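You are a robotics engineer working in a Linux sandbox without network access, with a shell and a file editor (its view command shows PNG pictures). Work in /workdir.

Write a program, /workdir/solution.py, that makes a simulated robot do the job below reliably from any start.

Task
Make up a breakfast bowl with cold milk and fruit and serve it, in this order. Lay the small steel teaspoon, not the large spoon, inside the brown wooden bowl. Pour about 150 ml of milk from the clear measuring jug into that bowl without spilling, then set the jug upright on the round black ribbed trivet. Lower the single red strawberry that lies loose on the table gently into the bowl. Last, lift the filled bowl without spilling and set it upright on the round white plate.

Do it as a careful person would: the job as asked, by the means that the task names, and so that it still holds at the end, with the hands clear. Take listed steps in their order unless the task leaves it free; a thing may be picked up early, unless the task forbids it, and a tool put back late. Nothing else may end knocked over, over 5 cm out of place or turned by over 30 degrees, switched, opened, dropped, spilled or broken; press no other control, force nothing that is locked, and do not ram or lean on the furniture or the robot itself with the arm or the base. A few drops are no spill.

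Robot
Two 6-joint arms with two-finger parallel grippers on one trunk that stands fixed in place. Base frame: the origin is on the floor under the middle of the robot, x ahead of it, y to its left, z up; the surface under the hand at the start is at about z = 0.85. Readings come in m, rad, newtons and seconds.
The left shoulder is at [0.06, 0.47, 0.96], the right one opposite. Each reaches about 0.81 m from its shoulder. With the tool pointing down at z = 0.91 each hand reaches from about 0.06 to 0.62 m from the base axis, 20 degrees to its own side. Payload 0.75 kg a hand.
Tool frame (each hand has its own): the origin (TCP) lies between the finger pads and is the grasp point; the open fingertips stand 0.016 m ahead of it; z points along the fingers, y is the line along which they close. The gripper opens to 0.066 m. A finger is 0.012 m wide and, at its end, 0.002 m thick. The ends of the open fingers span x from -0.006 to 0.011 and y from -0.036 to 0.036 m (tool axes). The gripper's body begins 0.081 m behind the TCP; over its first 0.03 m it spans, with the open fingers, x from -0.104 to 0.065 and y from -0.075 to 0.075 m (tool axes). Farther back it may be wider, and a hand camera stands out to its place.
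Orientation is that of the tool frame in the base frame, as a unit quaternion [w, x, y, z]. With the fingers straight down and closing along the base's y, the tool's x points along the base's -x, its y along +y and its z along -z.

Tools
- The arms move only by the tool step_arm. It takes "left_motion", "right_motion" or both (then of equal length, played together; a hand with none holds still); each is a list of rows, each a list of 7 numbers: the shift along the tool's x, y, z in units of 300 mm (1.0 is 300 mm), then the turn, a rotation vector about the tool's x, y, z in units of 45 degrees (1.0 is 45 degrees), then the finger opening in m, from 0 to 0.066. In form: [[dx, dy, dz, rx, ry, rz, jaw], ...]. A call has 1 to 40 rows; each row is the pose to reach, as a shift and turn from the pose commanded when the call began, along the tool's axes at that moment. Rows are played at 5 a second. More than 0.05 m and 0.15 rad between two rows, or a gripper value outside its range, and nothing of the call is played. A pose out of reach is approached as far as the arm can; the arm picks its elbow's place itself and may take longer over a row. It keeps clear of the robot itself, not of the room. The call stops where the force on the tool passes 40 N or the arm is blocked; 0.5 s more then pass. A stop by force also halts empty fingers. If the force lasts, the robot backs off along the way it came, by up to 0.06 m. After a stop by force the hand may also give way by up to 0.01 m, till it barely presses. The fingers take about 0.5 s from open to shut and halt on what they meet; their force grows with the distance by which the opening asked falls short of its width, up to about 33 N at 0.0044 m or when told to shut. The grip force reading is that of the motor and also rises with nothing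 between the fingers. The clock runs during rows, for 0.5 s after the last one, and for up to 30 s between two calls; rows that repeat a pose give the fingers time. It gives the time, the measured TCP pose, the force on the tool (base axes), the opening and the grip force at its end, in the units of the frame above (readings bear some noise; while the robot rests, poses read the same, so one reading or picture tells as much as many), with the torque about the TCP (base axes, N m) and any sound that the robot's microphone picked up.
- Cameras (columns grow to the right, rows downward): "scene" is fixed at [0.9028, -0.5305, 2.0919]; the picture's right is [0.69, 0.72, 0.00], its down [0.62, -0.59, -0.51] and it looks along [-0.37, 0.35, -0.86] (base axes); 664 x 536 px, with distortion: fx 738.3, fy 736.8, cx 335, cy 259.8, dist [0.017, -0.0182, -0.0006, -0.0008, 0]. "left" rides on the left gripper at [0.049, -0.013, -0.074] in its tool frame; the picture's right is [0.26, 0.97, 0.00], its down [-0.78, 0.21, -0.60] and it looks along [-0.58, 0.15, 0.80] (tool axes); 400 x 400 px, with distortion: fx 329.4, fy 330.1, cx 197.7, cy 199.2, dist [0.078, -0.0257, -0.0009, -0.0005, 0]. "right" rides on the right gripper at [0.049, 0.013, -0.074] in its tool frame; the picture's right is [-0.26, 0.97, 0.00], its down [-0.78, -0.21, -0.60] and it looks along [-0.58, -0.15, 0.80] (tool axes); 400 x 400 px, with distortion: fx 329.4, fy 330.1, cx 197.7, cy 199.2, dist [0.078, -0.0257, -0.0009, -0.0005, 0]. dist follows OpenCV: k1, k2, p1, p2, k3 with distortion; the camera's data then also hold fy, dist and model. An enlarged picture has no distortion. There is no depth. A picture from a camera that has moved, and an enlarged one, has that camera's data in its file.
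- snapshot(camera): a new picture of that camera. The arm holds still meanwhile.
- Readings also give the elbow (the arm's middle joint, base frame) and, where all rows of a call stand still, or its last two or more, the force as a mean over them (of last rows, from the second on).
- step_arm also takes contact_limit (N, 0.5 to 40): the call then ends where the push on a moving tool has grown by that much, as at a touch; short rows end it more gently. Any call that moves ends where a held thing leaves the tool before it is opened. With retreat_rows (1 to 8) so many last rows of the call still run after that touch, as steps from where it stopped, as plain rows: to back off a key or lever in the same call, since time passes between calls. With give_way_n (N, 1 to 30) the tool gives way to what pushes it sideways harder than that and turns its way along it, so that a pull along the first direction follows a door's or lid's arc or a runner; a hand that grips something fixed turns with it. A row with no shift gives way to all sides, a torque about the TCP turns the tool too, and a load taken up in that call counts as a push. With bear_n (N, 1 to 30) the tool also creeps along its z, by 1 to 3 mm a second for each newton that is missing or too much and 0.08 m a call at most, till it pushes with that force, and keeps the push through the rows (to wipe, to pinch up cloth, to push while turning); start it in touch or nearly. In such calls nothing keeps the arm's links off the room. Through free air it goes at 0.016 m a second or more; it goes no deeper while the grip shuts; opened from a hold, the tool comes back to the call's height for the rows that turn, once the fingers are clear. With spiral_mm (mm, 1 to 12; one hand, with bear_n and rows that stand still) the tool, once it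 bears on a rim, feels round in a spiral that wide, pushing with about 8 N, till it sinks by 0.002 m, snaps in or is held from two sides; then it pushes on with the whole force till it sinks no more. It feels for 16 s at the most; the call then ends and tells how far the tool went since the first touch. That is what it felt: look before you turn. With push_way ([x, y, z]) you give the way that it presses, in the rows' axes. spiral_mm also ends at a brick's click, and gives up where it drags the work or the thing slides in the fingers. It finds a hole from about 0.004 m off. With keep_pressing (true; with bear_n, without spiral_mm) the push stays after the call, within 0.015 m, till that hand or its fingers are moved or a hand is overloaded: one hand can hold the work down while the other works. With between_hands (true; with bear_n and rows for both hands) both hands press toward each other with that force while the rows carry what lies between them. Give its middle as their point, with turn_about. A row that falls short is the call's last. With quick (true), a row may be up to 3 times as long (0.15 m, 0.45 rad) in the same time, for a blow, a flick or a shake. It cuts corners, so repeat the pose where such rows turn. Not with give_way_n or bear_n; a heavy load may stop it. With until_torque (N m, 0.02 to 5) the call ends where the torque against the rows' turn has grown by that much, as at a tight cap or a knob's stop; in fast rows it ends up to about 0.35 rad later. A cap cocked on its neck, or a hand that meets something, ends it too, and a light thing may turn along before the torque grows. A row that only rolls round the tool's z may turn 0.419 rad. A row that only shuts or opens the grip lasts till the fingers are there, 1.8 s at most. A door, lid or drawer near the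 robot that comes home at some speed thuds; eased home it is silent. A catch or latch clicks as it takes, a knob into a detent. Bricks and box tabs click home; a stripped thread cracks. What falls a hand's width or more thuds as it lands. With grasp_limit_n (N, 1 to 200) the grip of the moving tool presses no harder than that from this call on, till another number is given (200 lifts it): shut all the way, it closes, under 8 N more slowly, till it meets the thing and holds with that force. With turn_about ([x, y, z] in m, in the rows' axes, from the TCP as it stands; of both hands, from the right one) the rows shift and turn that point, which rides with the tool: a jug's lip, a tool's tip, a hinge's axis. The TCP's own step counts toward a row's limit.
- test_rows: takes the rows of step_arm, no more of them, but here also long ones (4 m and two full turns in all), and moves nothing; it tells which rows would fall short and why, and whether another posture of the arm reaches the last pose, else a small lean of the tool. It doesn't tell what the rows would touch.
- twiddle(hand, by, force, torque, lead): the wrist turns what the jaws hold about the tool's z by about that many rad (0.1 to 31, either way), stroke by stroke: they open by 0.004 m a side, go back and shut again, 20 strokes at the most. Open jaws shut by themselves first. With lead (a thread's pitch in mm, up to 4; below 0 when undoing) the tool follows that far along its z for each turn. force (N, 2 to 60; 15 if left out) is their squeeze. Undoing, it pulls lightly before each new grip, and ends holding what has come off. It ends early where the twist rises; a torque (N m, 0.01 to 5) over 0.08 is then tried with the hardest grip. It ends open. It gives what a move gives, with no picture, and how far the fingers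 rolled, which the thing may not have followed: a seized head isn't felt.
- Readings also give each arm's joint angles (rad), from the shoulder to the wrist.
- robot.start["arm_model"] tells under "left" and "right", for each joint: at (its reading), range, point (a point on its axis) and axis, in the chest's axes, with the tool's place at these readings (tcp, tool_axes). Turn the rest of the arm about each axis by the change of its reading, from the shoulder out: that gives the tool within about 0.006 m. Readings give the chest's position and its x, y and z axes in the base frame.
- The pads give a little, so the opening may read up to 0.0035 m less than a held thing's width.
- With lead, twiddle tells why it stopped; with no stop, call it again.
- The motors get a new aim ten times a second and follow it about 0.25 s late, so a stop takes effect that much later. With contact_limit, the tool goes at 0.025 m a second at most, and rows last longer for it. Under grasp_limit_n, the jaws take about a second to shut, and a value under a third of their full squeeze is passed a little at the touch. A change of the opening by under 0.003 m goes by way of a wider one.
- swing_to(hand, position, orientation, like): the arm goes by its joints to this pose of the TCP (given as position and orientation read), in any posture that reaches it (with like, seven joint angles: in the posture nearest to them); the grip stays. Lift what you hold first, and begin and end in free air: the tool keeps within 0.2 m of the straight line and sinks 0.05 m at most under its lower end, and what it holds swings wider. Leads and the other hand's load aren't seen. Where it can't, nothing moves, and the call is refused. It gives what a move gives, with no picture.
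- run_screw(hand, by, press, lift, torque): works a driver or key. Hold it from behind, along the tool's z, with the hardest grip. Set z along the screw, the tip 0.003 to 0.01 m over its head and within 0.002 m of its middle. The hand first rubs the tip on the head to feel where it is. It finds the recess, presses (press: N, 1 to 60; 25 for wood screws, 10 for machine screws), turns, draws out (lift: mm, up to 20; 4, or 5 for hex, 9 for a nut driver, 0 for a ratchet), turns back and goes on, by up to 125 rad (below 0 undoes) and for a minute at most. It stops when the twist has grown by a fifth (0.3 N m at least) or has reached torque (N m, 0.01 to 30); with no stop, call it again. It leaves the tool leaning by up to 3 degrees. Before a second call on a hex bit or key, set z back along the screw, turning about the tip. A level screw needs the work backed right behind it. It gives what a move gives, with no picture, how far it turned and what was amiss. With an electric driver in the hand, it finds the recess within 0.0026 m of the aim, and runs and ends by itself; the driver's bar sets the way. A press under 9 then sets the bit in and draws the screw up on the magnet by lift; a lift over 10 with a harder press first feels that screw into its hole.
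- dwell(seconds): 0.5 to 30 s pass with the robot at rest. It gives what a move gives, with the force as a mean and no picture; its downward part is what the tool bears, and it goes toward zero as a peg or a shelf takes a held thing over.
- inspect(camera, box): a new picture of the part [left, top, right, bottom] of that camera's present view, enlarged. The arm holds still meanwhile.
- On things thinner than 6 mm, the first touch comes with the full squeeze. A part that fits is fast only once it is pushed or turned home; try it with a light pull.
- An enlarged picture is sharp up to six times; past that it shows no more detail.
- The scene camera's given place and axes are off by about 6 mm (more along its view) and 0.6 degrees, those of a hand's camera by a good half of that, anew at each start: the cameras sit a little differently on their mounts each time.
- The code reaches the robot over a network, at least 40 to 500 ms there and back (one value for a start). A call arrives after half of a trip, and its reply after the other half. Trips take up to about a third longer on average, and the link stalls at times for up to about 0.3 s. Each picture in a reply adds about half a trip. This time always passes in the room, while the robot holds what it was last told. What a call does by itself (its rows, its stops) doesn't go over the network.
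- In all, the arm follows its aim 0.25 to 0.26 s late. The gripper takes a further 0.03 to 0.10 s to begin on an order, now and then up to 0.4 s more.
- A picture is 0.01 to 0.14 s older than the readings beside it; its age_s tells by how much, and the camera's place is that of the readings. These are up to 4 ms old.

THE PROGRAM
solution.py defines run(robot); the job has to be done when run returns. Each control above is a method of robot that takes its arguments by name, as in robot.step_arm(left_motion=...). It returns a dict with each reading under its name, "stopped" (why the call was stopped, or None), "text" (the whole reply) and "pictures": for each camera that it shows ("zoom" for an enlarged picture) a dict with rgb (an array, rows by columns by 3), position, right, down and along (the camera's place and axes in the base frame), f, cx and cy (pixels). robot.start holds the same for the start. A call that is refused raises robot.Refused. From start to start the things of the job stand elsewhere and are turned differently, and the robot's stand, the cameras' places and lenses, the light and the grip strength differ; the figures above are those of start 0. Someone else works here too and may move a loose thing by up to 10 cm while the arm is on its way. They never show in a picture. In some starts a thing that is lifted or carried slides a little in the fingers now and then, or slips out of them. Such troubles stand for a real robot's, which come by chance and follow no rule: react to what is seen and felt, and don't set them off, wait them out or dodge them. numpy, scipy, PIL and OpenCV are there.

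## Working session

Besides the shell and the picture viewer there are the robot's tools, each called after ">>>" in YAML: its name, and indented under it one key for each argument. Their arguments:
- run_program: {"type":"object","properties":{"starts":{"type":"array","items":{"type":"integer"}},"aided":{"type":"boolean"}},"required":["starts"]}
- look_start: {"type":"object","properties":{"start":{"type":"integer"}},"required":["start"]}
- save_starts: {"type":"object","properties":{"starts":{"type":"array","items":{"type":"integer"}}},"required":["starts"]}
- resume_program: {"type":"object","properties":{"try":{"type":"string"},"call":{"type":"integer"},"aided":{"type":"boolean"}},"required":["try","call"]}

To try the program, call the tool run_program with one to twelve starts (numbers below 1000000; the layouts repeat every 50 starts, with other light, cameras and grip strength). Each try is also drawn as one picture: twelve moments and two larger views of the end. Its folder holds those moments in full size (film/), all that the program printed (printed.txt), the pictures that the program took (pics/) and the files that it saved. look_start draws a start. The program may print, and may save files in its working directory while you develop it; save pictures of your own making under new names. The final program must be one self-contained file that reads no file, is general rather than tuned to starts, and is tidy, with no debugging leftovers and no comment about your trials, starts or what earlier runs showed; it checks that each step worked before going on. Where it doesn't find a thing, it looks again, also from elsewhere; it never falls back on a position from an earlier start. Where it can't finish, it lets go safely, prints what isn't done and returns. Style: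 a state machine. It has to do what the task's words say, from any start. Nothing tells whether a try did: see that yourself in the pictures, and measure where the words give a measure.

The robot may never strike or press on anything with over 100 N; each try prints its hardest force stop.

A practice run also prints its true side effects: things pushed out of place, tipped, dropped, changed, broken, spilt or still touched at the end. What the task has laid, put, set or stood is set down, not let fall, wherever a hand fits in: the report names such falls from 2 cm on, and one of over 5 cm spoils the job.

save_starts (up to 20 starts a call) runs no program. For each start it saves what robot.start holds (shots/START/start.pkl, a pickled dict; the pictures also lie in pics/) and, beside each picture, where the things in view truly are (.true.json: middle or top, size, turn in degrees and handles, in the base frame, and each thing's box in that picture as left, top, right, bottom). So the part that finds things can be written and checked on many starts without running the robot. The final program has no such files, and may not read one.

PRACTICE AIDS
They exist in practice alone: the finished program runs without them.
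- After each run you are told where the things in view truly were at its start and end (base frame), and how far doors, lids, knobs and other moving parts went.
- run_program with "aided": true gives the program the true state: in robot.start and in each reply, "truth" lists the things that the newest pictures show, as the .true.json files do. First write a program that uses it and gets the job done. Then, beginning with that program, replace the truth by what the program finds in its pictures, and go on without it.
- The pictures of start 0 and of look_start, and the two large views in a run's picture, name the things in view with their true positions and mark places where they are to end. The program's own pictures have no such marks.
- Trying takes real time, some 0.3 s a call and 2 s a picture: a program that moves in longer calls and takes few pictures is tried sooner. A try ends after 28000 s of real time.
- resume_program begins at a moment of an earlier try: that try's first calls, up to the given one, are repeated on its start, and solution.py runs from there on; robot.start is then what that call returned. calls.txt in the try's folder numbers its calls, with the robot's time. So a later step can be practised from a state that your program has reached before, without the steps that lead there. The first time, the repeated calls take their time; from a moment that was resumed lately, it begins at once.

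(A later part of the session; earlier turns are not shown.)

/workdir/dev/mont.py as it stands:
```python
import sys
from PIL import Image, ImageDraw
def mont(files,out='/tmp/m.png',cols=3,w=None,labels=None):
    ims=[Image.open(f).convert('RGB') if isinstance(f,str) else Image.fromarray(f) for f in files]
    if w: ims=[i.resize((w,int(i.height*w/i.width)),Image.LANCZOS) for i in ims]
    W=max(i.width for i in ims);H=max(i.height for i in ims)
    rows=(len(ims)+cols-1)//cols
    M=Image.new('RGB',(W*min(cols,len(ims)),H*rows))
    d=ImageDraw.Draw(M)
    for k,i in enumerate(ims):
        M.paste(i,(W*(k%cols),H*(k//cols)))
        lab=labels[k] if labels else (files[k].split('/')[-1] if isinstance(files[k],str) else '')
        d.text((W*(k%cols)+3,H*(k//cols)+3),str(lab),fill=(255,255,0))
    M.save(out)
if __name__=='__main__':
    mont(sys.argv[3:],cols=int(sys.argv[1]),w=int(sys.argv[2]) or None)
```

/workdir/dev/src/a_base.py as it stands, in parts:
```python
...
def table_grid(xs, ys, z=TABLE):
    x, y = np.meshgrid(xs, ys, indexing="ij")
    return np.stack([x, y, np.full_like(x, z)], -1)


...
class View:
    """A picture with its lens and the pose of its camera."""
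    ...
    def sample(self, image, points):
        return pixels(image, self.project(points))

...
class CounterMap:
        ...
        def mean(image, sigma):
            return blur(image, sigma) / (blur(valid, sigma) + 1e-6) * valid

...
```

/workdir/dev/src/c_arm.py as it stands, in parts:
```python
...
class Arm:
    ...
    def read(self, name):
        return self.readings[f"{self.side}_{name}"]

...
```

```bash
cd /workdir && awk '/== SURVEY/,/== CHECK_JUG/' runs/022_start213/log.txt | grep "==\|teaspoon\|gone\|TROUBLE" | awk '!/fit teaspoon/ || $4>0.36' | cut -c1-170 | head -90
```

```text
== SURVEY 0.0 cpu 1.2298 wall 0.1276
== CHECK_SPOON 10.2 cpu 2.7926 wall 21.233
   fit teaspoon hand 0.3863 [0.263 0.023 0.85 ] [-5.0 11.6 0.0 | 0.0 0.0 101.7] #19 true-est [6 7 0] yaw 2 tilt 0/0.0
   fit teaspoon hand 0.3662 [ 0.291 -0.255  0.85 ] [13.0 23.2 0.0 | -0.0 -0.0 -90.3] #20 true-est [-13 194 0] yaw -166 tilt 0/0.0
   fit teaspoon hand 0.3626 [ 0.719 -0.098  0.85 ] [8.8 -6.0 0.0 | 0.0 0.0 173.8] #22 true-est [-487 88 0] yaw -70 tilt 0/0.0
   fit teaspoon hand 0.417 [ 0.856 -0.247  0.85 ] [6.4 -7.0 0.0 | 0.0 0.0 90.8] #23 true-est [-579 278 0] yaw 13 tilt 0/0.0
TROUBLE the teaspoon is not to be seen
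== CHECK_SPOON 166.1 cpu 100.1555 wall 299.7729
   fit teaspoon hand 0.4397 [0.257 0.023 0.85 ] [-6.0 8.4 0.0 | 0.0 0.0 105.0] #35 true-est [9 7 0] yaw -1 tilt 0/0.0
   fit teaspoon hand 0.4345 [ 0.857 -0.245  0.85 ] [7.8 -9.0 0.0 | 0.0 0.0 90.3] #39 true-est [-580 276 0] yaw 14 tilt 0/0.0
== TAKE_SPOON 306.6 cpu 184.8211 wall 535.6278
   gone? #43 true-est [9 7 0] yaw -1 tilt 0/0.0
   present teaspoon 400 share 0.7568 ratio 1.1659
   present teaspoon 536 share 1.0 ratio 0.3784
   gone? #45 true-est [9 7 0] yaw -1 tilt 0/0.0
   present teaspoon 400 share 0.7838 ratio 0.8652
   present teaspoon 536 share 1.0 ratio 0.4394
TROUBLE the teaspoon is no longer where it was
== CHECK_SPOON 324.1 cpu 186.601 wall 557.9505
   fit teaspoon scene 0.4092 [0.275 0.016 0.85 ] [18.0 -6.6 0.0 | 0.0 0.0 -0.2] #48 true-est [-9 13 0] yaw -1 tilt 0/0.0
   fit teaspoon hand 0.4569 [0.277 0.017 0.85 ] [20.0 -6.4 0.0 | 0.0 0.0 0.9] #57 true-est [-12 13 0] yaw -2 tilt 0/0.0
   fit teaspoon hand 0.4412 [ 0.213 -0.027  0.85 ] [-0.6 -5.4 0.0 | 0.0 0.0 82.2] #57 true-est [71 57 0] yaw 22 tilt 0/0.0
   fit teaspoon hand 0.4469 [0.277 0.016 0.85 ] [7.6 -25.6 0.0 | 0.0 0.0 106.3] #57 true-est [-12 13 0] yaw -2 tilt 0/0.0
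   fit teaspoon hand 0.4551 [0.277 0.017 0.85 ] [-1.0 14.0 0.0 | 0.0 0.0 105.8] #57 true-est [-12 13 0] yaw -2 tilt 0/0.0
   fit teaspoon hand 0.4021 [ 0.218 -0.037  0.85 ] [5.4 -10.2 0.0 | 0.0 0.0 -2.2] #58 true-est [68 67 0] yaw 24 tilt 0/0.0
   fit teaspoon hand 0.4051 [ 0.218 -0.037  0.85 ] [4.6 -17.2 0.0 | 0.0 0.0 80.1] #58 true-est [68 68 0] yaw 24 tilt 0/0.0
   fit teaspoon hand 0.4472 [0.278 0.016 0.85 ] [7.0 -25.6 0.0 | 0.0 0.0 106.5] #58 true-est [-13 13 0] yaw -2 tilt 0/0.0
   fit teaspoon hand 0.4469 [0.278 0.016 0.85 ] [-2.0 13.4 0.0 | 0.0 0.0 106.4] #58 true-est [-12 13 0] yaw -2 tilt 0/0.0
== TAKE_SPOON 414.1 cpu 233.8025 wall 694.5868
   gone? #61 true-est [68 68 0] yaw 24 tilt 0/0.0
   present teaspoon 400 share 0.7568 ratio 0.0238
   present teaspoon 536 share 1.0 ratio 0.4764
TROUBLE the teaspoon is no longer where it was
== CHECK_SPOON 426.2 cpu 235.4492 wall 710.2352
   fit teaspoon hand 0.4875 [0.26  0.025 0.85 ] [6.2 -26.6 0.0 | 0.0 0.0 102.5] #73 true-est [8 5 0] yaw 2 tilt 0/0.0
   fit teaspoon hand 0.4934 [0.26  0.026 0.85 ] [-2.6 12.6 0.0 | 0.0 0.0 102.2] #73 true-est [8 4 0] yaw 2 tilt 0/0.0
== TAKE_SPOON 477.2 cpu 261.9053 wall 793.5865
   gone? #76 true-est [8 4 0] yaw 2 tilt 0/0.0
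   present teaspoon 400 share 0.6216 ratio 1.2826
   present teaspoon 536 share 1.0 ratio 0.4116
   gone? #78 true-est [8 4 0] yaw 2 tilt 0/0.0
   present teaspoon 400 share 0.6757 ratio 0.9122
   present teaspoon 536 share 1.0 ratio 0.4679
TROUBLE the teaspoon is no longer where it was
== CHECK_SPOON 492.6 cpu 263.3081 wall 813.6596
   fit teaspoon scene 0.4016 [0.275 0.017 0.85 ] [15.0 -8.6 0.0 | 0.0 0.0 2.2] #81 true-est [-9 13 0] yaw -0 tilt 0/0.0
   fit teaspoon hand 0.4421 [0.278 0.016 0.85 ] [17.4 -10.0 0.0 | 0.0 0.0 3.3] #90 true-est [-12 14 0] yaw -2 tilt 0/0.0
   fit teaspoon hand 0.4052 [ 0.218 -0.036  0.85 ] [3.4 -17.4 0.0 | 0.0 0.0 79.8] #90 true-est [68 66 0] yaw 24 tilt 0/0.0
   fit teaspoon hand 0.4405 [0.278 0.016 0.85 ] [9.0 -25.4 0.0 | 0.0 0.0 105.5] #90 true-est [-12 13 0] yaw -2 tilt 0/0.0
   fit teaspoon hand 0.4537 [0.278 0.016 0.85 ] [-0.4 13.8 0.0 | 0.0 0.0 105.5] #90 true-est [-12 13 0] yaw -2 tilt 0/0.0
   fit teaspoon hand 0.4784 [0.275 0.013 0.85 ] [-2.6 -3.0 0.0 | 0.0 0.0 2.0] #91 true-est [-11 16 0] yaw -4 tilt 0/0.0
   fit teaspoon hand 0.4805 [0.275 0.013 0.85 ] [6.0 -28.6 0.0 | 0.0 0.0 107.9] #91 true-est [-11 16 0] yaw -4 tilt 0/0.0
   fit teaspoon hand 0.4789 [0.275 0.013 0.85 ] [-3.0 10.4 0.0 | 0.0 0.0 107.7] #91 true-est [-11 16 0] yaw -4 tilt 0/0.0
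== TAKE_SPOON 577.5 cpu 305.8762 wall 948.8672
   gone? #94 true-est [-11 16 0] yaw -4 tilt 0/0.0
   present teaspoon 400 share 0.7568 ratio 0.6889
   present teaspoon 536 share 1.0 ratio 1.2845
   gone? #96 true-est [-11 16 0] yaw -4 tilt 0/0.0
   present teaspoon 400 share 0.7838 ratio 0.6192
   present teaspoon 536 share 1.0 ratio 1.3186
   gone? #98 true-est [-11 16 0] yaw -4 tilt 0/0.0
   present teaspoon 400 share 0.7838 ratio 0.6544
   present teaspoon 536 share 0.8353 ratio 1.1565
      opening teaspoon 0.0065
      opening teaspoon 0.0065
== LAY_SPOON 604.8 cpu 307.5789 wall 983.071
      opening teaspoon 0.0065
      opening teaspoon 0.0065
      opening teaspoon 0.0065
   gone? #102 true-est [-10 12 1] yaw 43 tilt 0/0.0
      opening teaspoon 0.0065
      opening teaspoon 0.0065
      opening teaspoon 0.0065
      opening teaspoon 0.0065
      opening teaspoon 0.0065
      opening teaspoon 0.0065
      opening teaspoon 0.0065
== CHECK_SPOON 628.0 cpu 308.3759 wall 1014.346
   fit teaspoon scene 0.4234 [ 0.433 -0.063  0.864] [-12.0 -4.4 -0.2 | 1.0 1.9 5.5] #106 true-est [-7 14 0] yaw -1 tilt 29/28.2
== CHECK_JUG 642.0 cpu 310.8548 wall 1033.0035
```

```bash
cd /workdir && grep "look\|==" runs/022_start213/log.txt | cut -c1-150 | uniq -c | head -90; for r in runs/01[6-9]_* runs/022*; do [ -f $r/log.txt ] && echo -n "$(basename $r) $(grep -c 'no match' $r/log.txt)/$(grep -c ' look' $r/log.txt); "; done
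```

```text
      1 == SURVEY 0.0 cpu 1.2298 wall 0.1276
      1    left look: no match
      1    right look: no match
      1 == CHECK_SPOON 10.2 cpu 2.7926 wall 21.233
      2    right look: no match
      1    left look: no match
      2    right look: no match
      1    left look: no match
      1 == CHECK_SPOON 166.1 cpu 100.1555 wall 299.7729
      2    right look: no match
      1    left look: no match
      2    right look: no match
      1    left look: no match
      1 == TAKE_SPOON 306.6 cpu 184.8211 wall 535.6278
      3    right look: no match
      1 == CHECK_SPOON 324.1 cpu 186.601 wall 557.9505
      2    left look: no match
      1 == TAKE_SPOON 414.1 cpu 233.8025 wall 694.5868
      2    right look: no match
      1 == CHECK_SPOON 426.2 cpu 235.4492 wall 710.2352
      1    right look: no match
      1 == TAKE_SPOON 477.2 cpu 261.9053 wall 793.5865
      3    right look: no match
      1 == CHECK_SPOON 492.6 cpu 263.3081 wall 813.6596
      2    left look: no match
      1 == TAKE_SPOON 577.5 cpu 305.8762 wall 948.8672
      4    right look: no match
      1 == LAY_SPOON 604.8 cpu 307.5789 wall 983.071
      1    right look: no match
      1 == CHECK_SPOON 628.0 cpu 308.3759 wall 1014.346
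      1 == CHECK_JUG 642.0 cpu 310.8548 wall 1033.0035
      1 == TAKE_JUG 642.0 cpu 311.3352 wall 1039.8378
      5    left look: no match
      1 == POUR 686.1 cpu 314.7468 wall 1089.4356
      1    left look: no match
     12    right look: no match
      1 == STAND_JUG 750.0 cpu 326.811 wall 1331.0604
      1    left look: no match
      1 == CHECK_JUG 783.6 cpu 331.1539 wall 1397.3176
      1 == CHECK_BERRY 794.5 cpu 331.8321 wall 1412.3008
      1 == TAKE_BERRY 794.5 cpu 332.4307 wall 1418.0236
      2    right look: no match
      1 == CHECK_BERRY 805.1 cpu 334.9402 wall 1431.9807
      1 == TAKE_BERRY 814.7 cpu 336.1617 wall 1444.4394
      4    right look: no match
      1 == LOWER_BERRY 841.4 cpu 340.501 wall 1480.4608
      1    right look: no match
      1 == CHECK_BERRY 881.0 cpu 341.8368 wall 1545.722
      1 == CHECK_BOWL 892.0 cpu 343.7653 wall 1563.1858
      1 == TAKE_BOWL 892.0 cpu 343.9293 wall 1567.7346
      4    right look: no match
      1 == SERVE 923.9 cpu 348.5578 wall 1628.0247
      1    right look: no match
      1 == CHECK_BOWL 954.7 cpu 352.7682 wall 1705.2264
017_start124 0/36; 017_start128 6/44; 017_start129 3/37; 017_start130 8/38; 017_start144 4/47; 017_start2 3/37; 017_start200 2/40; 017_start203 14/37; 017_start208 1/38; 017_start5 2/38; 018_start10 15/64; 018_start128 28/53; 018_start130 5/52; 018_start138 21/56; 018_start2 13/54; 018_start5 7/48; 019_start10 1/34; 019_start101 7/37; 019_start109 3/37; 019_start111 7/43; 019_start114 8/43; 019_start124 10/36; 019_start125 7/41; 019_start128 3/46; 019_start130 8/43; 019_start135 7/40; 019_start147 6/38; 019_start36 7/38; 022_start212 4/37; 022_start213 63/63; 022_start214 7/38; 022_start215 7/42; 022_start220 9/36; 022_start223 2/38; 
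```

```bash
cd /workdir && cat dev/src/a_base.py
```

```text
"""Breakfast bowl: teaspoon in, milk poured, jug on the trivet, strawberry in, bowl on the plate.

Everything is measured in one frame, that of the counter as the scene camera sees it. The hand
cameras find their place in it from the grain of the counter, which tells where the fingers
truly are. The job itself is the state machine in class Breakfast.
"""
import copy
from collections import Counter
from enum import Enum
from functools import cached_property

import cv2
import numpy as np
from scipy.optimize import least_squares
from scipy.spatial import KDTree
from scipy.spatial.transform import Rotation

TABLE = 0.85
OPEN = 0.066
X, Y, Z = np.eye(3)
rad, norm, inverse = np.radians, np.linalg.norm, np.linalg.inv


class Trouble(Exception):
    """A step did not go as planned."""


# ---------------------------------------------------------------- geometry

# Frames are 4 x 4 matrices, twists a shift and a rotation vector; all may come in stacks.

def pose(axes, place=(0, 0, 0)):
    frame = np.zeros(np.broadcast_shapes(np.shape(axes)[:-2], np.shape(place)[:-1]) + (4, 4))
    frame[..., :3, :3], frame[..., :3, 3], frame[..., 3, 3] = axes, place, 1
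    return frame


def rotation(vector):
    return Rotation.from_rotvec(np.reshape(vector, (-1, 3))).as_matrix().reshape(np.shape(vector) + (3,))


def turn(axis, angle):
    return pose(rotation(np.multiply.outer(angle, axis)))


def shift(vector, times=1.0):
    return pose(np.eye(3), np.multiply.outer(times, vector))


def combine(*stacks):
    """Every product of one frame from each stack."""
    frames = np.eye(4)[None]
    for stack in stacks:
        frames = (frames[:, None] @ np.reshape(stack, (-1, 4, 4))).reshape(-1, 4, 4)
    return frames


def origin(frame):
    return frame[..., :3, 3]


def apply(frame, points):
    if np.ndim(points) == 1:
        return frame[..., :3, :3] @ points + origin(frame)
    return points @ np.swapaxes(frame[..., :3, :3], -1, -2) + origin(frame)[..., None, :]


def nudge(frame, twist):
    """Shifts a frame and turns it about its own origin, both in base axes."""
    return pose(rotation(twist[..., 3:]) @ frame[..., :3, :3], origin(frame) + twist[..., :3])


def gap(start, end):
    """The twist that nudges start onto end."""
    spin = end[..., :3, :3] @ np.swapaxes(start[..., :3, :3], -1, -2)
    spin = Rotation.from_matrix(spin.reshape(-1, 3, 3)).as_rotvec().reshape(spin.shape[:-1])
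    return np.concatenate([origin(end) - origin(start), spin], -1)


def line(*frames, step=(0.02, 0.1)):
    """Frames on straight lines from the first through the others, at most a step (shift, turn) apart."""
    parts = []
    for start, end in zip(frames, frames[1:]):
        twist = gap(start, end)
        count = int(max(norm(twist[:3]) / step[0], norm(twist[3:]) / step[1])) + 1
        parts.append(nudge(start, np.outer(np.arange(1, count + 1) / count, twist)))
    return np.concatenate(parts)


def heading(angle):
    return np.stack([np.cos(angle), np.sin(angle), np.zeros_like(angle)], -1)


def bearing(vector):
    return np.arctan2(vector[..., 1], vector[..., 0])


def apart(a, b):
    """Distance on the counter's plane."""
    return norm((np.asarray(a) - b)[..., :2], axis=-1)


def unit(vectors):
    return vectors / (norm(vectors, axis=-1, keepdims=True) + 1e-12)


def table_grid(xs, ys, z=TABLE):
    x, y = np.meshgrid(xs, ys, indexing="ij")
    return np.stack([x, y, np.full_like(x, z)], -1)


# ---------------------------------------------------------------- pictures

def blur(image, sigma):
    return cv2.GaussianBlur(image, (0, 0), sigma)


def pixels(image, uv):
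    """Interpolated values at uv; NaN outside the picture."""
    flat = uv.reshape(-1, 2).astype(np.float32)
    padded = np.pad(flat, ((0, -len(flat) % 1024), (0, 0))).reshape(-1, 1024, 2)
    values = cv2.remap(image, padded, None, cv2.INTER_LINEAR, borderValue=(np.nan,) * 4)
    values = values.reshape((-1,) + image.shape[2:])[:len(flat)]
    return values.reshape(uv.shape[:-1] + image.shape[2:])


def steepest_drop(profiles, offsets):
    """Where each profile falls fastest, nearer places preferred, and by how much."""
    drop = np.nan_to_num(profiles[:, :-4] - profiles[:, 4:])
    at = offsets[2:-2]
    best = np.argmax(drop * np.exp(-0.5 * (at / offsets[-1]) ** 2), 1)
    return at[best], drop[np.arange(len(best)), best]


class View:
    """A picture with its lens and the pose of its camera."""

    def __init__(self, data):
        self.rgb = np.asarray(data["rgb"], np.float32)
        axes = np.stack([data["right"], data["down"], data["along"]], 1)
        self.pose = pose(Rotation.from_matrix(axes).as_matrix(), data["position"])
        self.focal = np.array([data["f"], data.get("fy", data["f"])], float)
        self.centre = np.array([data["cx"], data["cy"]], float)
        self.dist = np.array(data.get("dist", np.zeros(5)), float)

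    def placed(self, frame):
        other = copy.copy(self)
        other.pose = frame
        return other

    @property
    def eye(self):
        return self.pose[:3, 3]

    def project(self, points):
        local = (np.asarray(points) - self.eye) @ self.pose[:3, :3]
        xy = local[..., :2] / np.maximum(local[..., 2:], 1e-3)
        if self.dist.any():
            k1, k2, p1, p2, k3 = self.dist
            x, y = np.clip(xy[..., 0], -2, 2), np.clip(xy[..., 1], -2, 2)
            r2 = np.minimum(x * x + y * y, 1.2)
            k = 1 + r2 * (k1 + r2 * (k2 + r2 * k3))
            xy = np.stack([x * k + 2 * p1 * x * y + p2 * (r2 + 2 * x * x),
                           y * k + 2 * p2 * x * y + p1 * (r2 + 2 * y * y)], -1)
        return xy * self.focal + self.centre

    def sample(self, image, points):
        return pixels(image, self.project(points))

    def shows(self, points, obstacles):
        """The share of the points that lie in the picture and behind none of these clouds of points."""
        free = np.ones(self.rgb.shape[:2], np.float32)
        for cloud in obstacles:
            if ((cloud - self.eye) @ self.pose[:3, 2]).min() > 0.005:
                cv2.fillConvexPoly(free, cv2.convexHull(self.project(cloud).astype(np.int32)), 0)
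        return np.nan_to_num(self.sample(free, points)).mean()

    def footprint(self, point):
        """The size of a pixel at that point."""
        return norm(point - self.eye) / self.focal[0]

    @cached_property
    def soft(self):
        return blur(self.rgb, 0.9)

    @cached_property
    def bright(self):
        return np.log(self.soft.mean(2) + 20)

    @cached_property
    def dark(self):
        return -np.log(self.soft.max(2) + 60)

    @cached_property
    def white(self):
        return np.log(self.soft.min(2) + 60)

    @cached_property
    def saturation(self):
        return (self.soft.max(2) - self.soft.min(2)) / (self.soft.max(2) + 10)

    @cached_property
    def brown(self):
        red, blue = self.soft[..., 0], self.soft[..., 2]
        return np.minimum((red - blue) / (red + blue + 10), 0.32)

    @cached_property
    def red(self):
        return np.clip(self.soft @ np.float32([1, -2.5, 1]) / (self.soft[..., 0] + 30), 0.2, 0.5)

    @cached_property
    def green(self):
        return self.soft[..., 1] / (self.soft[..., ::2].max(2) + 10)

    @cached_property
    def busy(self):
        return cv2.morphologyEx(self.bright - blur(self.bright, 4), cv2.MORPH_GRADIENT, np.ones((15, 15)))

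    @cached_property
    def crisp(self):
        return np.minimum(blur(np.abs(self.bright - blur(self.bright, 4)), 2) / 0.06, 1)

    @cached_property
    def slants(self):
        """Cosine and sine of twice each edge's direction, fading out for faint edges."""
        down, across = np.gradient(self.bright)
        return np.dstack([down ** 2 - across ** 2, -2 * down * across]) / (down ** 2 + across ** 2 + 6e-5)[..., None]

    def alignment(self, curves, slack=0.0):
        """How well the picture's edges run along these curves, piece by piece, from -1 to 1."""
        uv = self.project(curves)
        slant = 2 * bearing(np.diff(uv, axis=-2))
        field = blur(self.slants, np.clip(slack / self.footprint(curves.reshape(-1, 3)[0]), 0.8, 5))
        seen = np.nan_to_num(pixels(field, (uv[..., 1:, :] + uv[..., :-1, :]) / 2))
        return seen[..., 0] * np.cos(slant) + seen[..., 1] * np.sin(slant)


class CounterMap:
    """The fine grain of the counter seen from above, by which a hand camera finds its pose."""

    CELL = 0.001
    GRID = table_grid(np.arange(0.15, 0.95, CELL), np.arange(-0.6, 0.68, CELL))
    PATCH = 20

    def __init__(self, views):
        total = np.zeros(self.GRID.shape[:2], np.float32)
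        count = total.copy()
        for view in views:
            window, grain, valid = self.grain(view, self.bare(view))
            total[window] += grain
            count[window] += valid
        self.image = total / np.maximum(count, 1)
        self.known = cv2.blur(np.minimum(count, 1), (2 * self.PATCH + 1,) * 2)

    @staticmethod
    def bare(view):
        """Log brightness where the picture may show bare counter, else NaN."""
        smooth, level = blur(view.bright, 1.2), view.soft.mean(2)
        slope = np.hypot(cv2.Sobel(smooth, -1, 1, 0), cv2.Sobel(smooth, -1, 0, 1)) / 8
        other = (view.saturation > 0.27) | (slope > 0.028) | (view.soft.min(2) > 252)
        other |= level < 0.45 * np.percentile(level, 90)
        other[[0, -1]] = other[:, [0, -1]] = True
        other = cv2.dilate(other.astype(np.uint8), np.ones((7, 7), np.uint8))
        return np.where(other, np.float32(np.nan), view.bright)

    def grain(self, view, bare):
        """The window of the map that the view covers, the grain it shows there and where that is valid."""
        seen = np.argwhere(np.isfinite(view.sample(bare, self.GRID[::8, ::8]))) * 8
        low, high = (np.maximum(seen.min(0) - 16, 0), seen.max(0) + 16) if len(seen) else ((0, 0), (8, 8))
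        window = np.s_[low[0]:high[0], low[1]:high[1]]
        flat = view.sample(bare, self.GRID[window])
        valid = np.isfinite(flat).astype(np.float32)

        def mean(image, sigma):
            return blur(image, sigma) / (blur(valid, sigma) + 1e-6) * valid

        flat = np.nan_to_num(flat)
        grain = mean(flat, 0.9) - mean(flat, 5)
        grain -= mean(grain, 5)
        return window, np.clip(grain / (np.sqrt(mean(grain ** 2, 8)) + 0.0025), -2.5, 2.5), valid

    def matches(self, view, bare, reach):
        """Pairs of points: where the view puts a patch of the counter, and where the map has it."""
        window, grain, valid = self.grain(view, bare)
        half, side = self.PATCH, 2 * self.PATCH + 1
        usable = (cv2.blur(valid, (side, side)) > 0.45) & (self.known[window] > 0.3)
        stride = int(np.clip(np.sqrt(usable.sum() / 200), 8, 30))
        padded = np.pad(self.image, reach)
        pairs = []
        for i in range(0, len(grain) - side, stride):
            for j in range(0, grain.shape[1] - side, stride):
                if not usable[i + half, j + half]:
                    continue
                patch = grain[i:i + side, j:j + side]
                top, left = window[0].start + i, window[1].start + j
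                area = padded[top:top + side + 2 * reach, left:left + side + 2 * reach]
                score = cv2.matchTemplate(area, patch, cv2.TM_CCORR) / (norm(patch) + 1e-6)
                a, b = np.unravel_index(np.argmax(score), score.shape)
                if score[a, b] > 6 and 0 < a < 2 * reach and 0 < b < 2 * reach:
                    peak = np.array([score[a - 1:a + 2, b], score[a, b - 1:b + 2]])
                    fine = 0.5 * (peak @ [1, 0, -1]) / (peak @ [1, -2, 1] - 1e-9)
                    point = self.GRID[top + half, left + half]
                    pairs.append([point, point + np.r_[fine + (a, b) - reach, 0] * self.CELL])
        return np.reshape(pairs, (-1, 2, 3))

    def locate(self, view, reach):
        """The camera's pose, with the matched rays and points; None if too little matches."""
        bare, guess, twist = self.bare(view), view.pose, np.zeros(6)
        for reach, tolerance in ((reach, 0.004), (12, 0.002), (6, 0.0013)):
            camera = nudge(guess, twist)
            pairs = self.matches(view.placed(camera), bare, reach)
            if len(pairs) < 12:
                return None
            agree = cv2.findHomography(pairs[:, 0, :2], pairs[:, 1, :2], cv2.RANSAC, tolerance)[1][:, 0] > 0
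            if agree.sum() < 12:
                return None
            rays, points = unit(apply(inverse(camera), pairs[agree, 0])), pairs[agree, 1]
            twist = least_squares(
                lambda x: np.r_[sighting_error(nudge(guess, x), rays, points), x[:3] / 0.01, x[3:] / 0.04],
                twist, loss="soft_l1", x_scale=1e-3).x
        if len(points) < 50 or agree.mean() < 0.6 or np.abs(twist[:3]).max() > 0.05 or np.abs(twist[3:]).max() > 0.2:
            return None
        return nudge(guess, twist), rays, points


def sighting_error(camera, rays, points):
    """How far the rays miss their points, in units of the matching noise."""
    local = apply(inverse(camera), points)
    distance = norm(local, axis=1, keepdims=True)
    return ((local - rays * distance) / (0.0003 + 0.0006 * distance)).ravel()
```

```bash
cd /workdir && ls shots | wc -l; ls shots | sort -n | tr '\n' ' '; ls dev; cat dev/held0.py | head -20
```

```text
50
0 1 2 3 4 5 6 7 8 9 10 11 12 13 14 15 16 17 18 19 20 21 22 23 24 25 26 27 28 29 30 31 32 33 34 35 36 37 38 39 40 41 42 43 44 45 46 47 48 49 arm0.py
berry.pkl
berry2.pkl
build.sh
e1.py
e2.py
e3.py
e4.py
ed.py
env.py
fixtable.py
held.pkl
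held.py
held0.py
lib0.py
mk_spoon.py
mont.py
occ.npy
old
scenefix.pkl
show.py
spoon_a.pkl
spoon_b.pkl
src
t_145.py
t_203.py
t_berry.py
t_berry2.py
t_carve.py
t_dense.py
t_down.py
t_down2.py
t_droop.py
t_droop2.py
t_droop3.py
t_find.py
t_grip.py
t_jug.py
t_level.py
t_mc.py
t_mc2.py
t_plan.py
t_prog.py
t_retake.py
t_rim.py
t_rim2.py
t_rows.py
t_sag.py
t_sb.py
t_scale.py
t_sp.py
t_sp2.py
t_sp_collect.py
t_sp_eval.py
t_spoon.py
t_spoon2.py
t_spoon3.py
t_width.py
tex.py
exec(open('/workdir/dev/env.py').read())
D=pickle.load(open('/workdir/dev/held.pkl','rb'))
def V(d):
    v=View.__new__(View); v.__dict__.update(d); v.rgb=cv2.imdecode(d['jpg'],1).astype(np.float32); return v
```

>>> save_starts:
  starts: [213,128,138,203,10,212,214,215,216,217,218,219,220,221,222,223]

```text
shots/213: start.pkl, pics/000_scene.true.json, pics/000_right.true.json, pics/000_left.true.json
shots/128: start.pkl, pics/000_scene.true.json, pics/000_right.true.json, pics/000_left.true.json
shots/138: start.pkl, pics/000_scene.true.json, pics/000_right.true.json, pics/000_left.true.json
shots/203: start.pkl, pics/000_scene.true.json, pics/000_right.true.json, pics/000_left.true.json
shots/10: start.pkl, pics/000_scene.true.json, pics/000_right.true.json, pics/000_left.true.json
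shots/212: start.pkl, pics/000_scene.true.json, pics/000_right.true.json, pics/000_left.true.json
shots/214: start.pkl, pics/000_scene.true.json, pics/000_right.true.json, pics/000_left.true.json
shots/215: start.pkl, pics/000_scene.true.json, pics/000_right.true.json, pics/000_left.true.json
shots/216: start.pkl, pics/000_scene.true.json, pics/000_right.true.json, pics/000_left.true.json
shots/217: start.pkl, pics/000_scene.true.json, pics/000_right.true.json, pics/000_left.true.json
shots/218: start.pkl, pics/000_scene.true.json, pics/000_right.true.json, pics/000_left.true.json
shots/219: start.pkl, pics/000_scene.true.json, pics/000_right.true.json, pics/000_left.true.json
shots/220: start.pkl, pics/000_scene.true.json, pics/000_right.true.json, pics/000_left.true.json
shots/221: start.pkl, pics/000_scene.true.json, pics/000_right.true.json, pics/000_left.true.json
shots/222: start.pkl, pics/000_scene.true.json, pics/000_right.true.json, pics/000_left.true.json
shots/223: start.pkl, pics/000_scene.true.json, pics/000_right.true.json, pics/000_left.true.json
```

```bash
cd /workdir && cat dev/env.py; cat > dev/t_cast.py <<'EOF'
exec(open('/workdir/dev/env.py').read())
import os
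rows=[]
for s in sorted(map(int,os.listdir('shots'))):
    S=pickle.load(open(f'shots/{s}/start.pkl','rb'))
    for c in ('scene','left','right'):
        v=View(S['pictures'][c])
        col=v.sample(v.soft,table_grid(np.arange(.2,.8,.01),np.arange(-.5,.5,.01))).reshape(-1,3)
        col=col[np.isfinite(col[:,0])]
        lv=col.mean(1); col=col[(lv>0.6*np.percentile(lv,80))]
        m=np.median(col,0); rows.append((s,c,m,(m.max()-m.min())/(m.max()+10)))
for c in (('scene',),('left','right')):
    R=sorted([r for r in rows if r[1] in c],key=lambda r:-r[3])
    print(c,' '.join('%.2f'%r[3] for r in R))
    for r in R[:8]: print('  ',r[0],r[1],r[2].round(),round(r[3],2))
    M=np.array([r[2] for r in R]); print('median',np.median(M,0),'lum pct',np.percentile(M.mean(1),[0,5,25,50,75,95,100]).round(), 'log r/b',np.percentile(np.log(M[:,0]/M[:,2]),[0,5,25,50,75,95,100]).round(2),'log g',np.percentile(np.log(M[:,1]/np.sqrt(M[:,0]*M[:,2])),[0,5,50,95,100]).round(2))
EOF
python3 dev/t_cast.py
```

```text
import sys,pickle,time,json,glob; sys.path.insert(0,'/workdir/dev')
for _f in sorted(glob.glob('/workdir/dev/src/*.py')): exec(compile(open(_f).read(),_f,'exec'))
from mont import mont
from lib0 import shot,truth
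S12=[0,1,2,3,5,6,7,10,15,29,31,36]
exec(open('/workdir/dev/fixtable.py').readline())
def zooms(s,fix=True):
    d=pickle.load(open(f'/workdir/runs/006_start{s}/zooms.pkl','rb')); sc=View(d['start']['pictures']['scene'])
    cam=nudge(sc.pose,np.array(FIX[float(sc.eye[0])])) if fix else sc.pose
    return sc.placed(cam),{k:View(v).placed(cam) for k,v in d['zoom'].items()}
def tframe(t,z=TABLE):
    F=shift(np.r_[t['centre'][:2],z])@turn(Z,rad(t['yaw']))
    return F@shift(X,{'measuring jug':-.0145,'teaspoon':.046}.get(t['name'],0))
def draw(v,curves,S=1,crop=None,r=1):
    im=cv2.resize(v.rgb.astype(np.uint8),None,fx=S,fy=S,interpolation=cv2.INTER_CUBIC); U=[]
    for P,col in curves:
        uv=(v.project(np.reshape(P,(-1,3)))+.5)*S-.5; U.append(uv)
        for u in uv: cv2.circle(im,tuple(int(x) for x in np.clip(np.round(u),-9999,9999)),r,col,-1)
    if crop is not None:
        U=np.concatenate(U); c=(U.min(0)+U.max(0))/2; h=int((U.max(0)-U.min(0)).max()/2+crop); h=min(h,600)
        im=cv2.getRectSubPix(im,(2*h,2*h),(float(c[0]),float(c[1])))
    return im
def LOG(*a): print(*a)
def views(run):
    out=[]
    for d in pickle.load(open(glob.glob(f'/workdir/runs/{run}/views.pkl')[0],'rb')):
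        v=View.__new__(View); v.rgb=cv2.imdecode(d.pop('jpg'),1).astype(np.float32); v.__dict__.update(d); out.append(v)
    return out
('scene',) 0.35 0.14 0.14 0.11 0.09 0.08 0.08 0.07 0.07 0.07 0.06 0.06 0.06 0.06 0.06 0.06 0.05 0.05 0.05 0.05 0.05 0.05 0.05 0.05 0.05 0.04 0.04 0.04 0.04 0.04 0.04 0.04 0.03 0.03 0.03 0.03 0.03 0.03 0.03 0.03 0.03 0.03 0.03 0.03 0.02 0.02 0.02 0.02 0.02 0.02 0.02 0.02 0.02 0.02 0.02 0.02 0.02 0.02 0.02 0.02 0.02 0.01 0.01 0.01 0.01
   213 scene [160. 119. 101.] 0.35
   12 scene [198. 187. 169.] 0.14
   41 scene [155. 145. 132.] 0.14
   5 scene [162. 151. 143.] 0.11
   18 scene [147. 156. 163.] 0.09
   1 scene [184. 176. 168.] 0.08
   44 scene [164. 178. 179.] 0.08
   28 scene [160. 167. 174.] 0.07
median [163.785 163.587 163.541] lum pct [126. 140. 154. 163. 176. 197. 252.] log r/b [-0.1  -0.07 -0.04  0.01  0.03  0.12  0.46] log g [-0.07 -0.01  0.01  0.03  0.04]
('left', 'right') 0.14 0.13 0.12 0.12 0.11 0.10 0.10 0.10 0.10 0.10 0.09 0.09 0.08 0.08 0.08 0.07 0.07 0.07 0.07 0.07 0.07 0.07 0.07 0.07 0.06 0.06 0.06 0.06 0.06 0.06 0.06 0.06 0.06 0.06 0.06 0.05 0.05 0.05 0.05 0.05 0.05 0.05 0.05 0.05 0.05 0.05 0.05 0.05 0.05 0.05 0.05 0.05 0.04 0.04 0.04 0.04 0.04 0.04 0.04 0.04 0.04 0.04 0.04 0.04 0.04 0.04 0.04 0.04 0.04 0.03 0.03 0.03 0.03 0.03 0.03 0.03 0.03 0.03 0.03 0.03 0.03 0.03 0.03 0.03 0.03 0.03 0.02 0.02 0.02 0.02 0.02 0.02 0.02 0.02 0.02 0.02 0.02 0.02 0.02 0.02 0.02 0.02 0.02 0.02 0.02 0.02 0.02 0.02 0.02 0.02 0.02 0.02 0.02 0.02 0.02 0.02 0.02 0.01 0.01 0.01 0.01 0.01 0.01 0.01 0.01 0.01 0.01 0.01 0.01 0.00
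   12 right [168. 157. 143.] 0.14
   26 right [185. 198. 214.] 0.13
   47 left [196. 184. 172.] 0.12
   37 left [150. 161. 172.] 0.12
   36 left [157. 169. 177.] 0.11
   219 left [159. 150. 142.] 0.1
   37 right [181. 195. 203.] 0.1
   40 right [151. 144. 135.] 0.1
median [165.486 168.758 167.839] lum pct [130. 143. 154. 167. 179. 198. 219.] log r/b [-0.15 -0.1  -0.05 -0.01  0.02  0.08  0.16] log g [-0.02 -0.01  0.01  0.03  0.04]
```

>>> save_starts:
  starts: [1000,1001,1002,1003,1004,1005,1006,1007,1008,1009,1010,1011,1012,1013,1014,1015,1016,1017,1018,1019]

```text
shots/1000: start.pkl, pics/000_scene.true.json, pics/000_right.true.json, pics/000_left.true.json
shots/1001: start.pkl, pics/000_scene.true.json, pics/000_right.true.json, pics/000_left.true.json
shots/1002: start.pkl, pics/000_scene.true.json, pics/000_right.true.json, pics/000_left.true.json
shots/1003: start.pkl, pics/000_scene.true.json, pics/000_right.true.json, pics/000_left.true.json
shots/1004: start.pkl, pics/000_scene.true.json, pics/000_right.true.json, pics/000_left.true.json
shots/1005: start.pkl, pics/000_scene.true.json, pics/000_right.true.json, pics/000_left.true.json
shots/1006: start.pkl, pics/000_scene.true.json, pics/000_right.true.json, pics/000_left.true.json
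shots/1007: start.pkl, pics/000_scene.true.json, pics/000_right.true.json, pics/000_left.true.json
shots/1008: start.pkl, pics/000_scene.true.json, pics/000_right.true.json, pics/000_left.true.json
shots/1009: start.pkl, pics/000_scene.true.json, pics/000_right.true.json, pics/000_left.true.json
shots/1010: start.pkl, pics/000_scene.true.json, pics/000_right.true.json, pics/000_left.true.json
shots/1011: start.pkl, pics/000_scene.true.json, pics/000_right.true.json, pics/000_left.true.json
shots/1012: start.pkl, pics/000_scene.true.json, pics/000_right.true.json, pics/000_left.true.json
shots/1013: start.pkl, pics/000_scene.true.json, pics/000_right.true.json, pics/000_left.true.json
shots/1014: start.pkl, pics/000_scene.true.json, pics/000_right.true.json, pics/000_left.true.json
shots/1015: start.pkl, pics/000_scene.true.json, pics/000_right.true.json, pics/000_left.true.json
shots/1016: start.pkl, pics/000_scene.true.json, pics/000_right.true.json, pics/000_left.true.json
shots/1017: start.pkl, pics/000_scene.true.json, pics/000_right.true.json, pics/000_left.true.json
shots/1018: start.pkl, pics/000_scene.true.json, pics/000_right.true.json, pics/000_left.true.json
shots/1019: start.pkl, pics/000_scene.true.json, pics/000_right.true.json, pics/000_left.true.json
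```

>>> save_starts:
  starts: [1020,1021,1022,1023,1024,1025,1026,1027,1028,1029,1030,1031,1032,1033,1034,1035,1036,1037,1038,1039]

```text
shots/1020: start.pkl, pics/000_scene.true.json, pics/000_right.true.json, pics/000_left.true.json
shots/1021: start.pkl, pics/000_scene.true.json, pics/000_right.true.json, pics/000_left.true.json
shots/1022: start.pkl, pics/000_scene.true.json, pics/000_right.true.json, pics/000_left.true.json
shots/1023: start.pkl, pics/000_scene.true.json, pics/000_right.true.json, pics/000_left.true.json
shots/1024: start.pkl, pics/000_scene.true.json, pics/000_right.true.json, pics/000_left.true.json
shots/1025: start.pkl, pics/000_scene.true.json, pics/000_right.true.json, pics/000_left.true.json
shots/1026: start.pkl, pics/000_scene.true.json, pics/000_right.true.json, pics/000_left.true.json
shots/1027: start.pkl, pics/000_scene.true.json, pics/000_right.true.json, pics/000_left.true.json
shots/1028: start.pkl, pics/000_scene.true.json, pics/000_right.true.json, pics/000_left.true.json
shots/1029: start.pkl, pics/000_scene.true.json, pics/000_right.true.json, pics/000_left.true.json
shots/1030: start.pkl, pics/000_scene.true.json, pics/000_right.true.json, pics/000_left.true.json
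shots/1031: start.pkl, pics/000_scene.true.json, pics/000_right.true.json, pics/000_left.true.json
shots/1032: start.pkl, pics/000_scene.true.json, pics/000_right.true.json, pics/000_left.true.json
shots/1033: start.pkl, pics/000_scene.true.json, pics/000_right.true.json, pics/000_left.true.json
shots/1034: start.pkl, pics/000_scene.true.json, pics/000_right.true.json, pics/000_left.true.json
shots/1035: start.pkl, pics/000_scene.true.json, pics/000_right.true.json, pics/000_left.true.json
shots/1036: start.pkl, pics/000_scene.true.json, pics/000_right.true.json, pics/000_left.true.json
shots/1037: start.pkl, pics/000_scene.true.json, pics/000_right.true.json, pics/000_left.true.json
shots/1038: start.pkl, pics/000_scene.true.json, pics/000_right.true.json, pics/000_left.true.json
shots/1039: start.pkl, pics/000_scene.true.json, pics/000_right.true.json, pics/000_left.true.json
```

>>> save_starts:
  starts: [1040,1041,1042,1043,1044,1045,1046,1047,1048,1049,1050,1051,1052,1053,1054,1055,1056,1057,1058,1059]

```text
shots/1040: start.pkl, pics/000_scene.true.json, pics/000_right.true.json, pics/000_left.true.json
shots/1041: start.pkl, pics/000_scene.true.json, pics/000_right.true.json, pics/000_left.true.json
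shots/1042: start.pkl, pics/000_scene.true.json, pics/000_right.true.json, pics/000_left.true.json
shots/1043: start.pkl, pics/000_scene.true.json, pics/000_right.true.json, pics/000_left.true.json
shots/1044: start.pkl, pics/000_scene.true.json, pics/000_right.true.json, pics/000_left.true.json
shots/1045: start.pkl, pics/000_scene.true.json, pics/000_right.true.json, pics/000_left.true.json
shots/1046: start.pkl, pics/000_scene.true.json, pics/000_right.true.json, pics/000_left.true.json
shots/1047: start.pkl, pics/000_scene.true.json, pics/000_right.true.json, pics/000_left.true.json
shots/1048: start.pkl, pics/000_scene.true.json, pics/000_right.true.json, pics/000_left.true.json
shots/1049: start.pkl, pics/000_scene.true.json, pics/000_right.true.json, pics/000_left.true.json
shots/1050: start.pkl, pics/000_scene.true.json, pics/000_right.true.json, pics/000_left.true.json
shots/1051: start.pkl, pics/000_scene.true.json, pics/000_right.true.json, pics/000_left.true.json
shots/1052: start.pkl, pics/000_scene.true.json, pics/000_right.true.json, pics/000_left.true.json
shots/1053: start.pkl, pics/000_scene.true.json, pics/000_right.true.json, pics/000_left.true.json
shots/1054: start.pkl, pics/000_scene.true.json, pics/000_right.true.json, pics/000_left.true.json
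shots/1055: start.pkl, pics/000_scene.true.json, pics/000_right.true.json, pics/000_left.true.json
shots/1056: start.pkl, pics/000_scene.true.json, pics/000_right.true.json, pics/000_left.true.json
shots/1057: start.pkl, pics/000_scene.true.json, pics/000_right.true.json, pics/000_left.true.json
shots/1058: start.pkl, pics/000_scene.true.json, pics/000_right.true.json, pics/000_left.true.json
shots/1059: start.pkl, pics/000_scene.true.json, pics/000_right.true.json, pics/000_left.true.json
```

>>> save_starts:
  starts: [1060,1061,1062,1063,1064,1065,1066,1067,1068,1069,1070,1071,1072,1073,1074,1075,1076,1077,1078,1079]

```text
shots/1060: start.pkl, pics/000_scene.true.json, pics/000_right.true.json, pics/000_left.true.json
shots/1061: start.pkl, pics/000_scene.true.json, pics/000_right.true.json, pics/000_left.true.json
shots/1062: start.pkl, pics/000_scene.true.json, pics/000_right.true.json, pics/000_left.true.json
shots/1063: start.pkl, pics/000_scene.true.json, pics/000_right.true.json, pics/000_left.true.json
shots/1064: start.pkl, pics/000_scene.true.json, pics/000_right.true.json, pics/000_left.true.json
shots/1065: start.pkl, pics/000_scene.true.json, pics/000_right.true.json, pics/000_left.true.json
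shots/1066: start.pkl, pics/000_scene.true.json, pics/000_right.true.json, pics/000_left.true.json
shots/1067: start.pkl, pics/000_scene.true.json, pics/000_right.true.json, pics/000_left.true.json
shots/1068: start.pkl, pics/000_scene.true.json, pics/000_right.true.json, pics/000_left.true.json
shots/1069: start.pkl, pics/000_scene.true.json, pics/000_right.true.json, pics/000_left.true.json
shots/1070: start.pkl, pics/000_scene.true.json, pics/000_right.true.json, pics/000_left.true.json
shots/1071: start.pkl, pics/000_scene.true.json, pics/000_right.true.json, pics/000_left.true.json
shots/1072: start.pkl, pics/000_scene.true.json, pics/000_right.true.json, pics/000_left.true.json
shots/1073: start.pkl, pics/000_scene.true.json, pics/000_right.true.json, pics/000_left.true.json
shots/1074: start.pkl, pics/000_scene.true.json, pics/000_right.true.json, pics/000_left.true.json
shots/1075: start.pkl, pics/000_scene.true.json, pics/000_right.true.json, pics/000_left.true.json
shots/1076: start.pkl, pics/000_scene.true.json, pics/000_right.true.json, pics/000_left.true.json
shots/1077: start.pkl, pics/000_scene.true.json, pics/000_right.true.json, pics/000_left.true.json
shots/1078: start.pkl, pics/000_scene.true.json, pics/000_right.true.json, pics/000_left.true.json
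shots/1079: start.pkl, pics/000_scene.true.json, pics/000_right.true.json, pics/000_left.true.json
```

>>> save_starts:
  starts: [1080,1081,1082,1083,1084,1085,1086,1087,1088,1089,1090,1091,1092,1093,1094,1095,1096,1097,1098,1099]

```text
shots/1080: start.pkl, pics/000_scene.true.json, pics/000_right.true.json, pics/000_left.true.json
shots/1081: start.pkl, pics/000_scene.true.json, pics/000_right.true.json, pics/000_left.true.json
shots/1082: start.pkl, pics/000_scene.true.json, pics/000_right.true.json, pics/000_left.true.json
shots/1083: start.pkl, pics/000_scene.true.json, pics/000_right.true.json, pics/000_left.true.json
shots/1084: start.pkl, pics/000_scene.true.json, pics/000_right.true.json, pics/000_left.true.json
shots/1085: start.pkl, pics/000_scene.true.json, pics/000_right.true.json, pics/000_left.true.json
shots/1086: start.pkl, pics/000_scene.true.json, pics/000_right.true.json, pics/000_left.true.json
shots/1087: start.pkl, pics/000_scene.true.json, pics/000_right.true.json, pics/000_left.true.json
shots/1088: start.pkl, pics/000_scene.true.json, pics/000_right.true.json, pics/000_left.true.json
shots/1089: start.pkl, pics/000_scene.true.json, pics/000_right.true.json, pics/000_left.true.json
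shots/1090: start.pkl, pics/000_scene.true.json, pics/000_right.true.json, pics/000_left.true.json
shots/1091: start.pkl, pics/000_scene.true.json, pics/000_right.true.json, pics/000_left.true.json
shots/1092: start.pkl, pics/000_scene.true.json, pics/000_right.true.json, pics/000_left.true.json
shots/1093: start.pkl, pics/000_scene.true.json, pics/000_right.true.json, pics/000_left.true.json
shots/1094: start.pkl, pics/000_scene.true.json, pics/000_right.true.json, pics/000_left.true.json
shots/1095: start.pkl, pics/000_scene.true.json, pics/000_right.true.json, pics/000_left.true.json
shots/1096: start.pkl, pics/000_scene.true.json, pics/000_right.true.json, pics/000_left.true.json
shots/1097: start.pkl, pics/000_scene.true.json, pics/000_right.true.json, pics/000_left.true.json
shots/1098: start.pkl, pics/000_scene.true.json, pics/000_right.true.json, pics/000_left.true.json
shots/1099: start.pkl, pics/000_scene.true.json, pics/000_right.true.json, pics/000_left.true.json
```

>>> save_starts:
  starts: [1100,1101,1102,1103,1104,1105,1106,1107,1108,1109,1110,1111,1112,1113,1114,1115,1116,1117,1118,1119]

```text
shots/1100: start.pkl, pics/000_scene.true.json, pics/000_right.true.json, pics/000_left.true.json
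shots/1101: start.pkl, pics/000_scene.true.json, pics/000_right.true.json, pics/000_left.true.json
shots/1102: start.pkl, pics/000_scene.true.json, pics/000_right.true.json, pics/000_left.true.json
shots/1103: start.pkl, pics/000_scene.true.json, pics/000_right.true.json, pics/000_left.true.json
shots/1104: start.pkl, pics/000_scene.true.json, pics/000_right.true.json, pics/000_left.true.json
shots/1105: start.pkl, pics/000_scene.true.json, pics/000_right.true.json, pics/000_left.true.json
shots/1106: start.pkl, pics/000_scene.true.json, pics/000_right.true.json, pics/000_left.true.json
shots/1107: start.pkl, pics/000_scene.true.json, pics/000_right.true.json, pics/000_left.true.json
shots/1108: start.pkl, pics/000_scene.true.json, pics/000_right.true.json, pics/000_left.true.json
shots/1109: start.pkl, pics/000_scene.true.json, pics/000_right.true.json, pics/000_left.true.json
shots/1110: start.pkl, pics/000_scene.true.json, pics/000_right.true.json, pics/000_left.true.json
shots/1111: start.pkl, pics/000_scene.true.json, pics/000_right.true.json, pics/000_left.true.json
shots/1112: start.pkl, pics/000_scene.true.json, pics/000_right.true.json, pics/000_left.true.json
shots/1113: start.pkl, pics/000_scene.true.json, pics/000_right.true.json, pics/000_left.true.json
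shots/1114: start.pkl, pics/000_scene.true.json, pics/000_right.true.json, pics/000_left.true.json
shots/1115: start.pkl, pics/000_scene.true.json, pics/000_right.true.json, pics/000_left.true.json
shots/1116: start.pkl, pics/000_scene.true.json, pics/000_right.true.json, pics/000_left.true.json
shots/1117: start.pkl, pics/000_scene.true.json, pics/000_right.true.json, pics/000_left.true.json
shots/1118: start.pkl, pics/000_scene.true.json, pics/000_right.true.json, pics/000_left.true.json
shots/1119: start.pkl, pics/000_scene.true.json, pics/000_right.true.json, pics/000_left.true.json
```

>>> save_starts:
  starts: [1120,1121,1122,1123,1124,1125,1126,1127,1128,1129,1130,1131,1132,1133,1134,1135,1136,1137,1138,1139]

```text
shots/1120: start.pkl, pics/000_scene.true.json, pics/000_right.true.json, pics/000_left.true.json
shots/1121: start.pkl, pics/000_scene.true.json, pics/000_right.true.json, pics/000_left.true.json
shots/1122: start.pkl, pics/000_scene.true.json, pics/000_right.true.json, pics/000_left.true.json
shots/1123: start.pkl, pics/000_scene.true.json, pics/000_right.true.json, pics/000_left.true.json
shots/1124: start.pkl, pics/000_scene.true.json, pics/000_right.true.json, pics/000_left.true.json
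shots/1125: start.pkl, pics/000_scene.true.json, pics/000_right.true.json, pics/000_left.true.json
shots/1126: start.pkl, pics/000_scene.true.json, pics/000_right.true.json, pics/000_left.true.json
shots/1127: start.pkl, pics/000_scene.true.json, pics/000_right.true.json, pics/000_left.true.json
shots/1128: start.pkl, pics/000_scene.true.json, pics/000_right.true.json, pics/000_left.true.json
shots/1129: start.pkl, pics/000_scene.true.json, pics/000_right.true.json, pics/000_left.true.json
shots/1130: start.pkl, pics/000_scene.true.json, pics/000_right.true.json, pics/000_left.true.json
shots/1131: start.pkl, pics/000_scene.true.json, pics/000_right.true.json, pics/000_left.true.json
shots/1132: start.pkl, pics/000_scene.true.json, pics/000_right.true.json, pics/000_left.true.json
shots/1133: start.pkl, pics/000_scene.true.json, pics/000_right.true.json, pics/000_left.true.json
shots/1134: start.pkl, pics/000_scene.true.json, pics/000_right.true.json, pics/000_left.true.json
shots/1135: start.pkl, pics/000_scene.true.json, pics/000_right.true.json, pics/000_left.true.json
shots/1136: start.pkl, pics/000_scene.true.json, pics/000_right.true.json, pics/000_left.true.json
shots/1137: start.pkl, pics/000_scene.true.json, pics/000_right.true.json, pics/000_left.true.json
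shots/1138: start.pkl, pics/000_scene.true.json, pics/000_right.true.json, pics/000_left.true.json
shots/1139: start.pkl, pics/000_scene.true.json, pics/000_right.true.json, pics/000_left.true.json
```

>>> save_starts:
  starts: [1140,1141,1142,1143,1144,1145,1146,1147,1148,1149,1150,1151,1152,1153,1154,1155,1156,1157,1158,1159]

```text
shots/1140: start.pkl, pics/000_scene.true.json, pics/000_right.true.json, pics/000_left.true.json
shots/1141: start.pkl, pics/000_scene.true.json, pics/000_right.true.json, pics/000_left.true.json
shots/1142: start.pkl, pics/000_scene.true.json, pics/000_right.true.json, pics/000_left.true.json
shots/1143: start.pkl, pics/000_scene.true.json, pics/000_right.true.json, pics/000_left.true.json
shots/1144: start.pkl, pics/000_scene.true.json, pics/000_right.true.json, pics/000_left.true.json
shots/1145: start.pkl, pics/000_scene.true.json, pics/000_right.true.json, pics/000_left.true.json
shots/1146: start.pkl, pics/000_scene.true.json, pics/000_right.true.json, pics/000_left.true.json
shots/1147: start.pkl, pics/000_scene.true.json, pics/000_right.true.json, pics/000_left.true.json
shots/1148: start.pkl, pics/000_scene.true.json, pics/000_right.true.json, pics/000_left.true.json
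shots/1149: start.pkl, pics/000_scene.true.json, pics/000_right.true.json, pics/000_left.true.json
shots/1150: start.pkl, pics/000_scene.true.json, pics/000_right.true.json, pics/000_left.true.json
shots/1151: start.pkl, pics/000_scene.true.json, pics/000_right.true.json, pics/000_left.true.json
shots/1152: start.pkl, pics/000_scene.true.json, pics/000_right.true.json, pics/000_left.true.json
shots/1153: start.pkl, pics/000_scene.true.json, pics/000_right.true.json, pics/000_left.true.json
shots/1154: start.pkl, pics/000_scene.true.json, pics/000_right.true.json, pics/000_left.true.json
shots/1155: start.pkl, pics/000_scene.true.json, pics/000_right.true.json, pics/000_left.true.json
shots/1156: start.pkl, pics/000_scene.true.json, pics/000_right.true.json, pics/000_left.true.json
shots/1157: start.pkl, pics/000_scene.true.json, pics/000_right.true.json, pics/000_left.true.json
shots/1158: start.pkl, pics/000_scene.true.json, pics/000_right.true.json, pics/000_left.true.json
shots/1159: start.pkl, pics/000_scene.true.json, pics/000_right.true.json, pics/000_left.true.json
```

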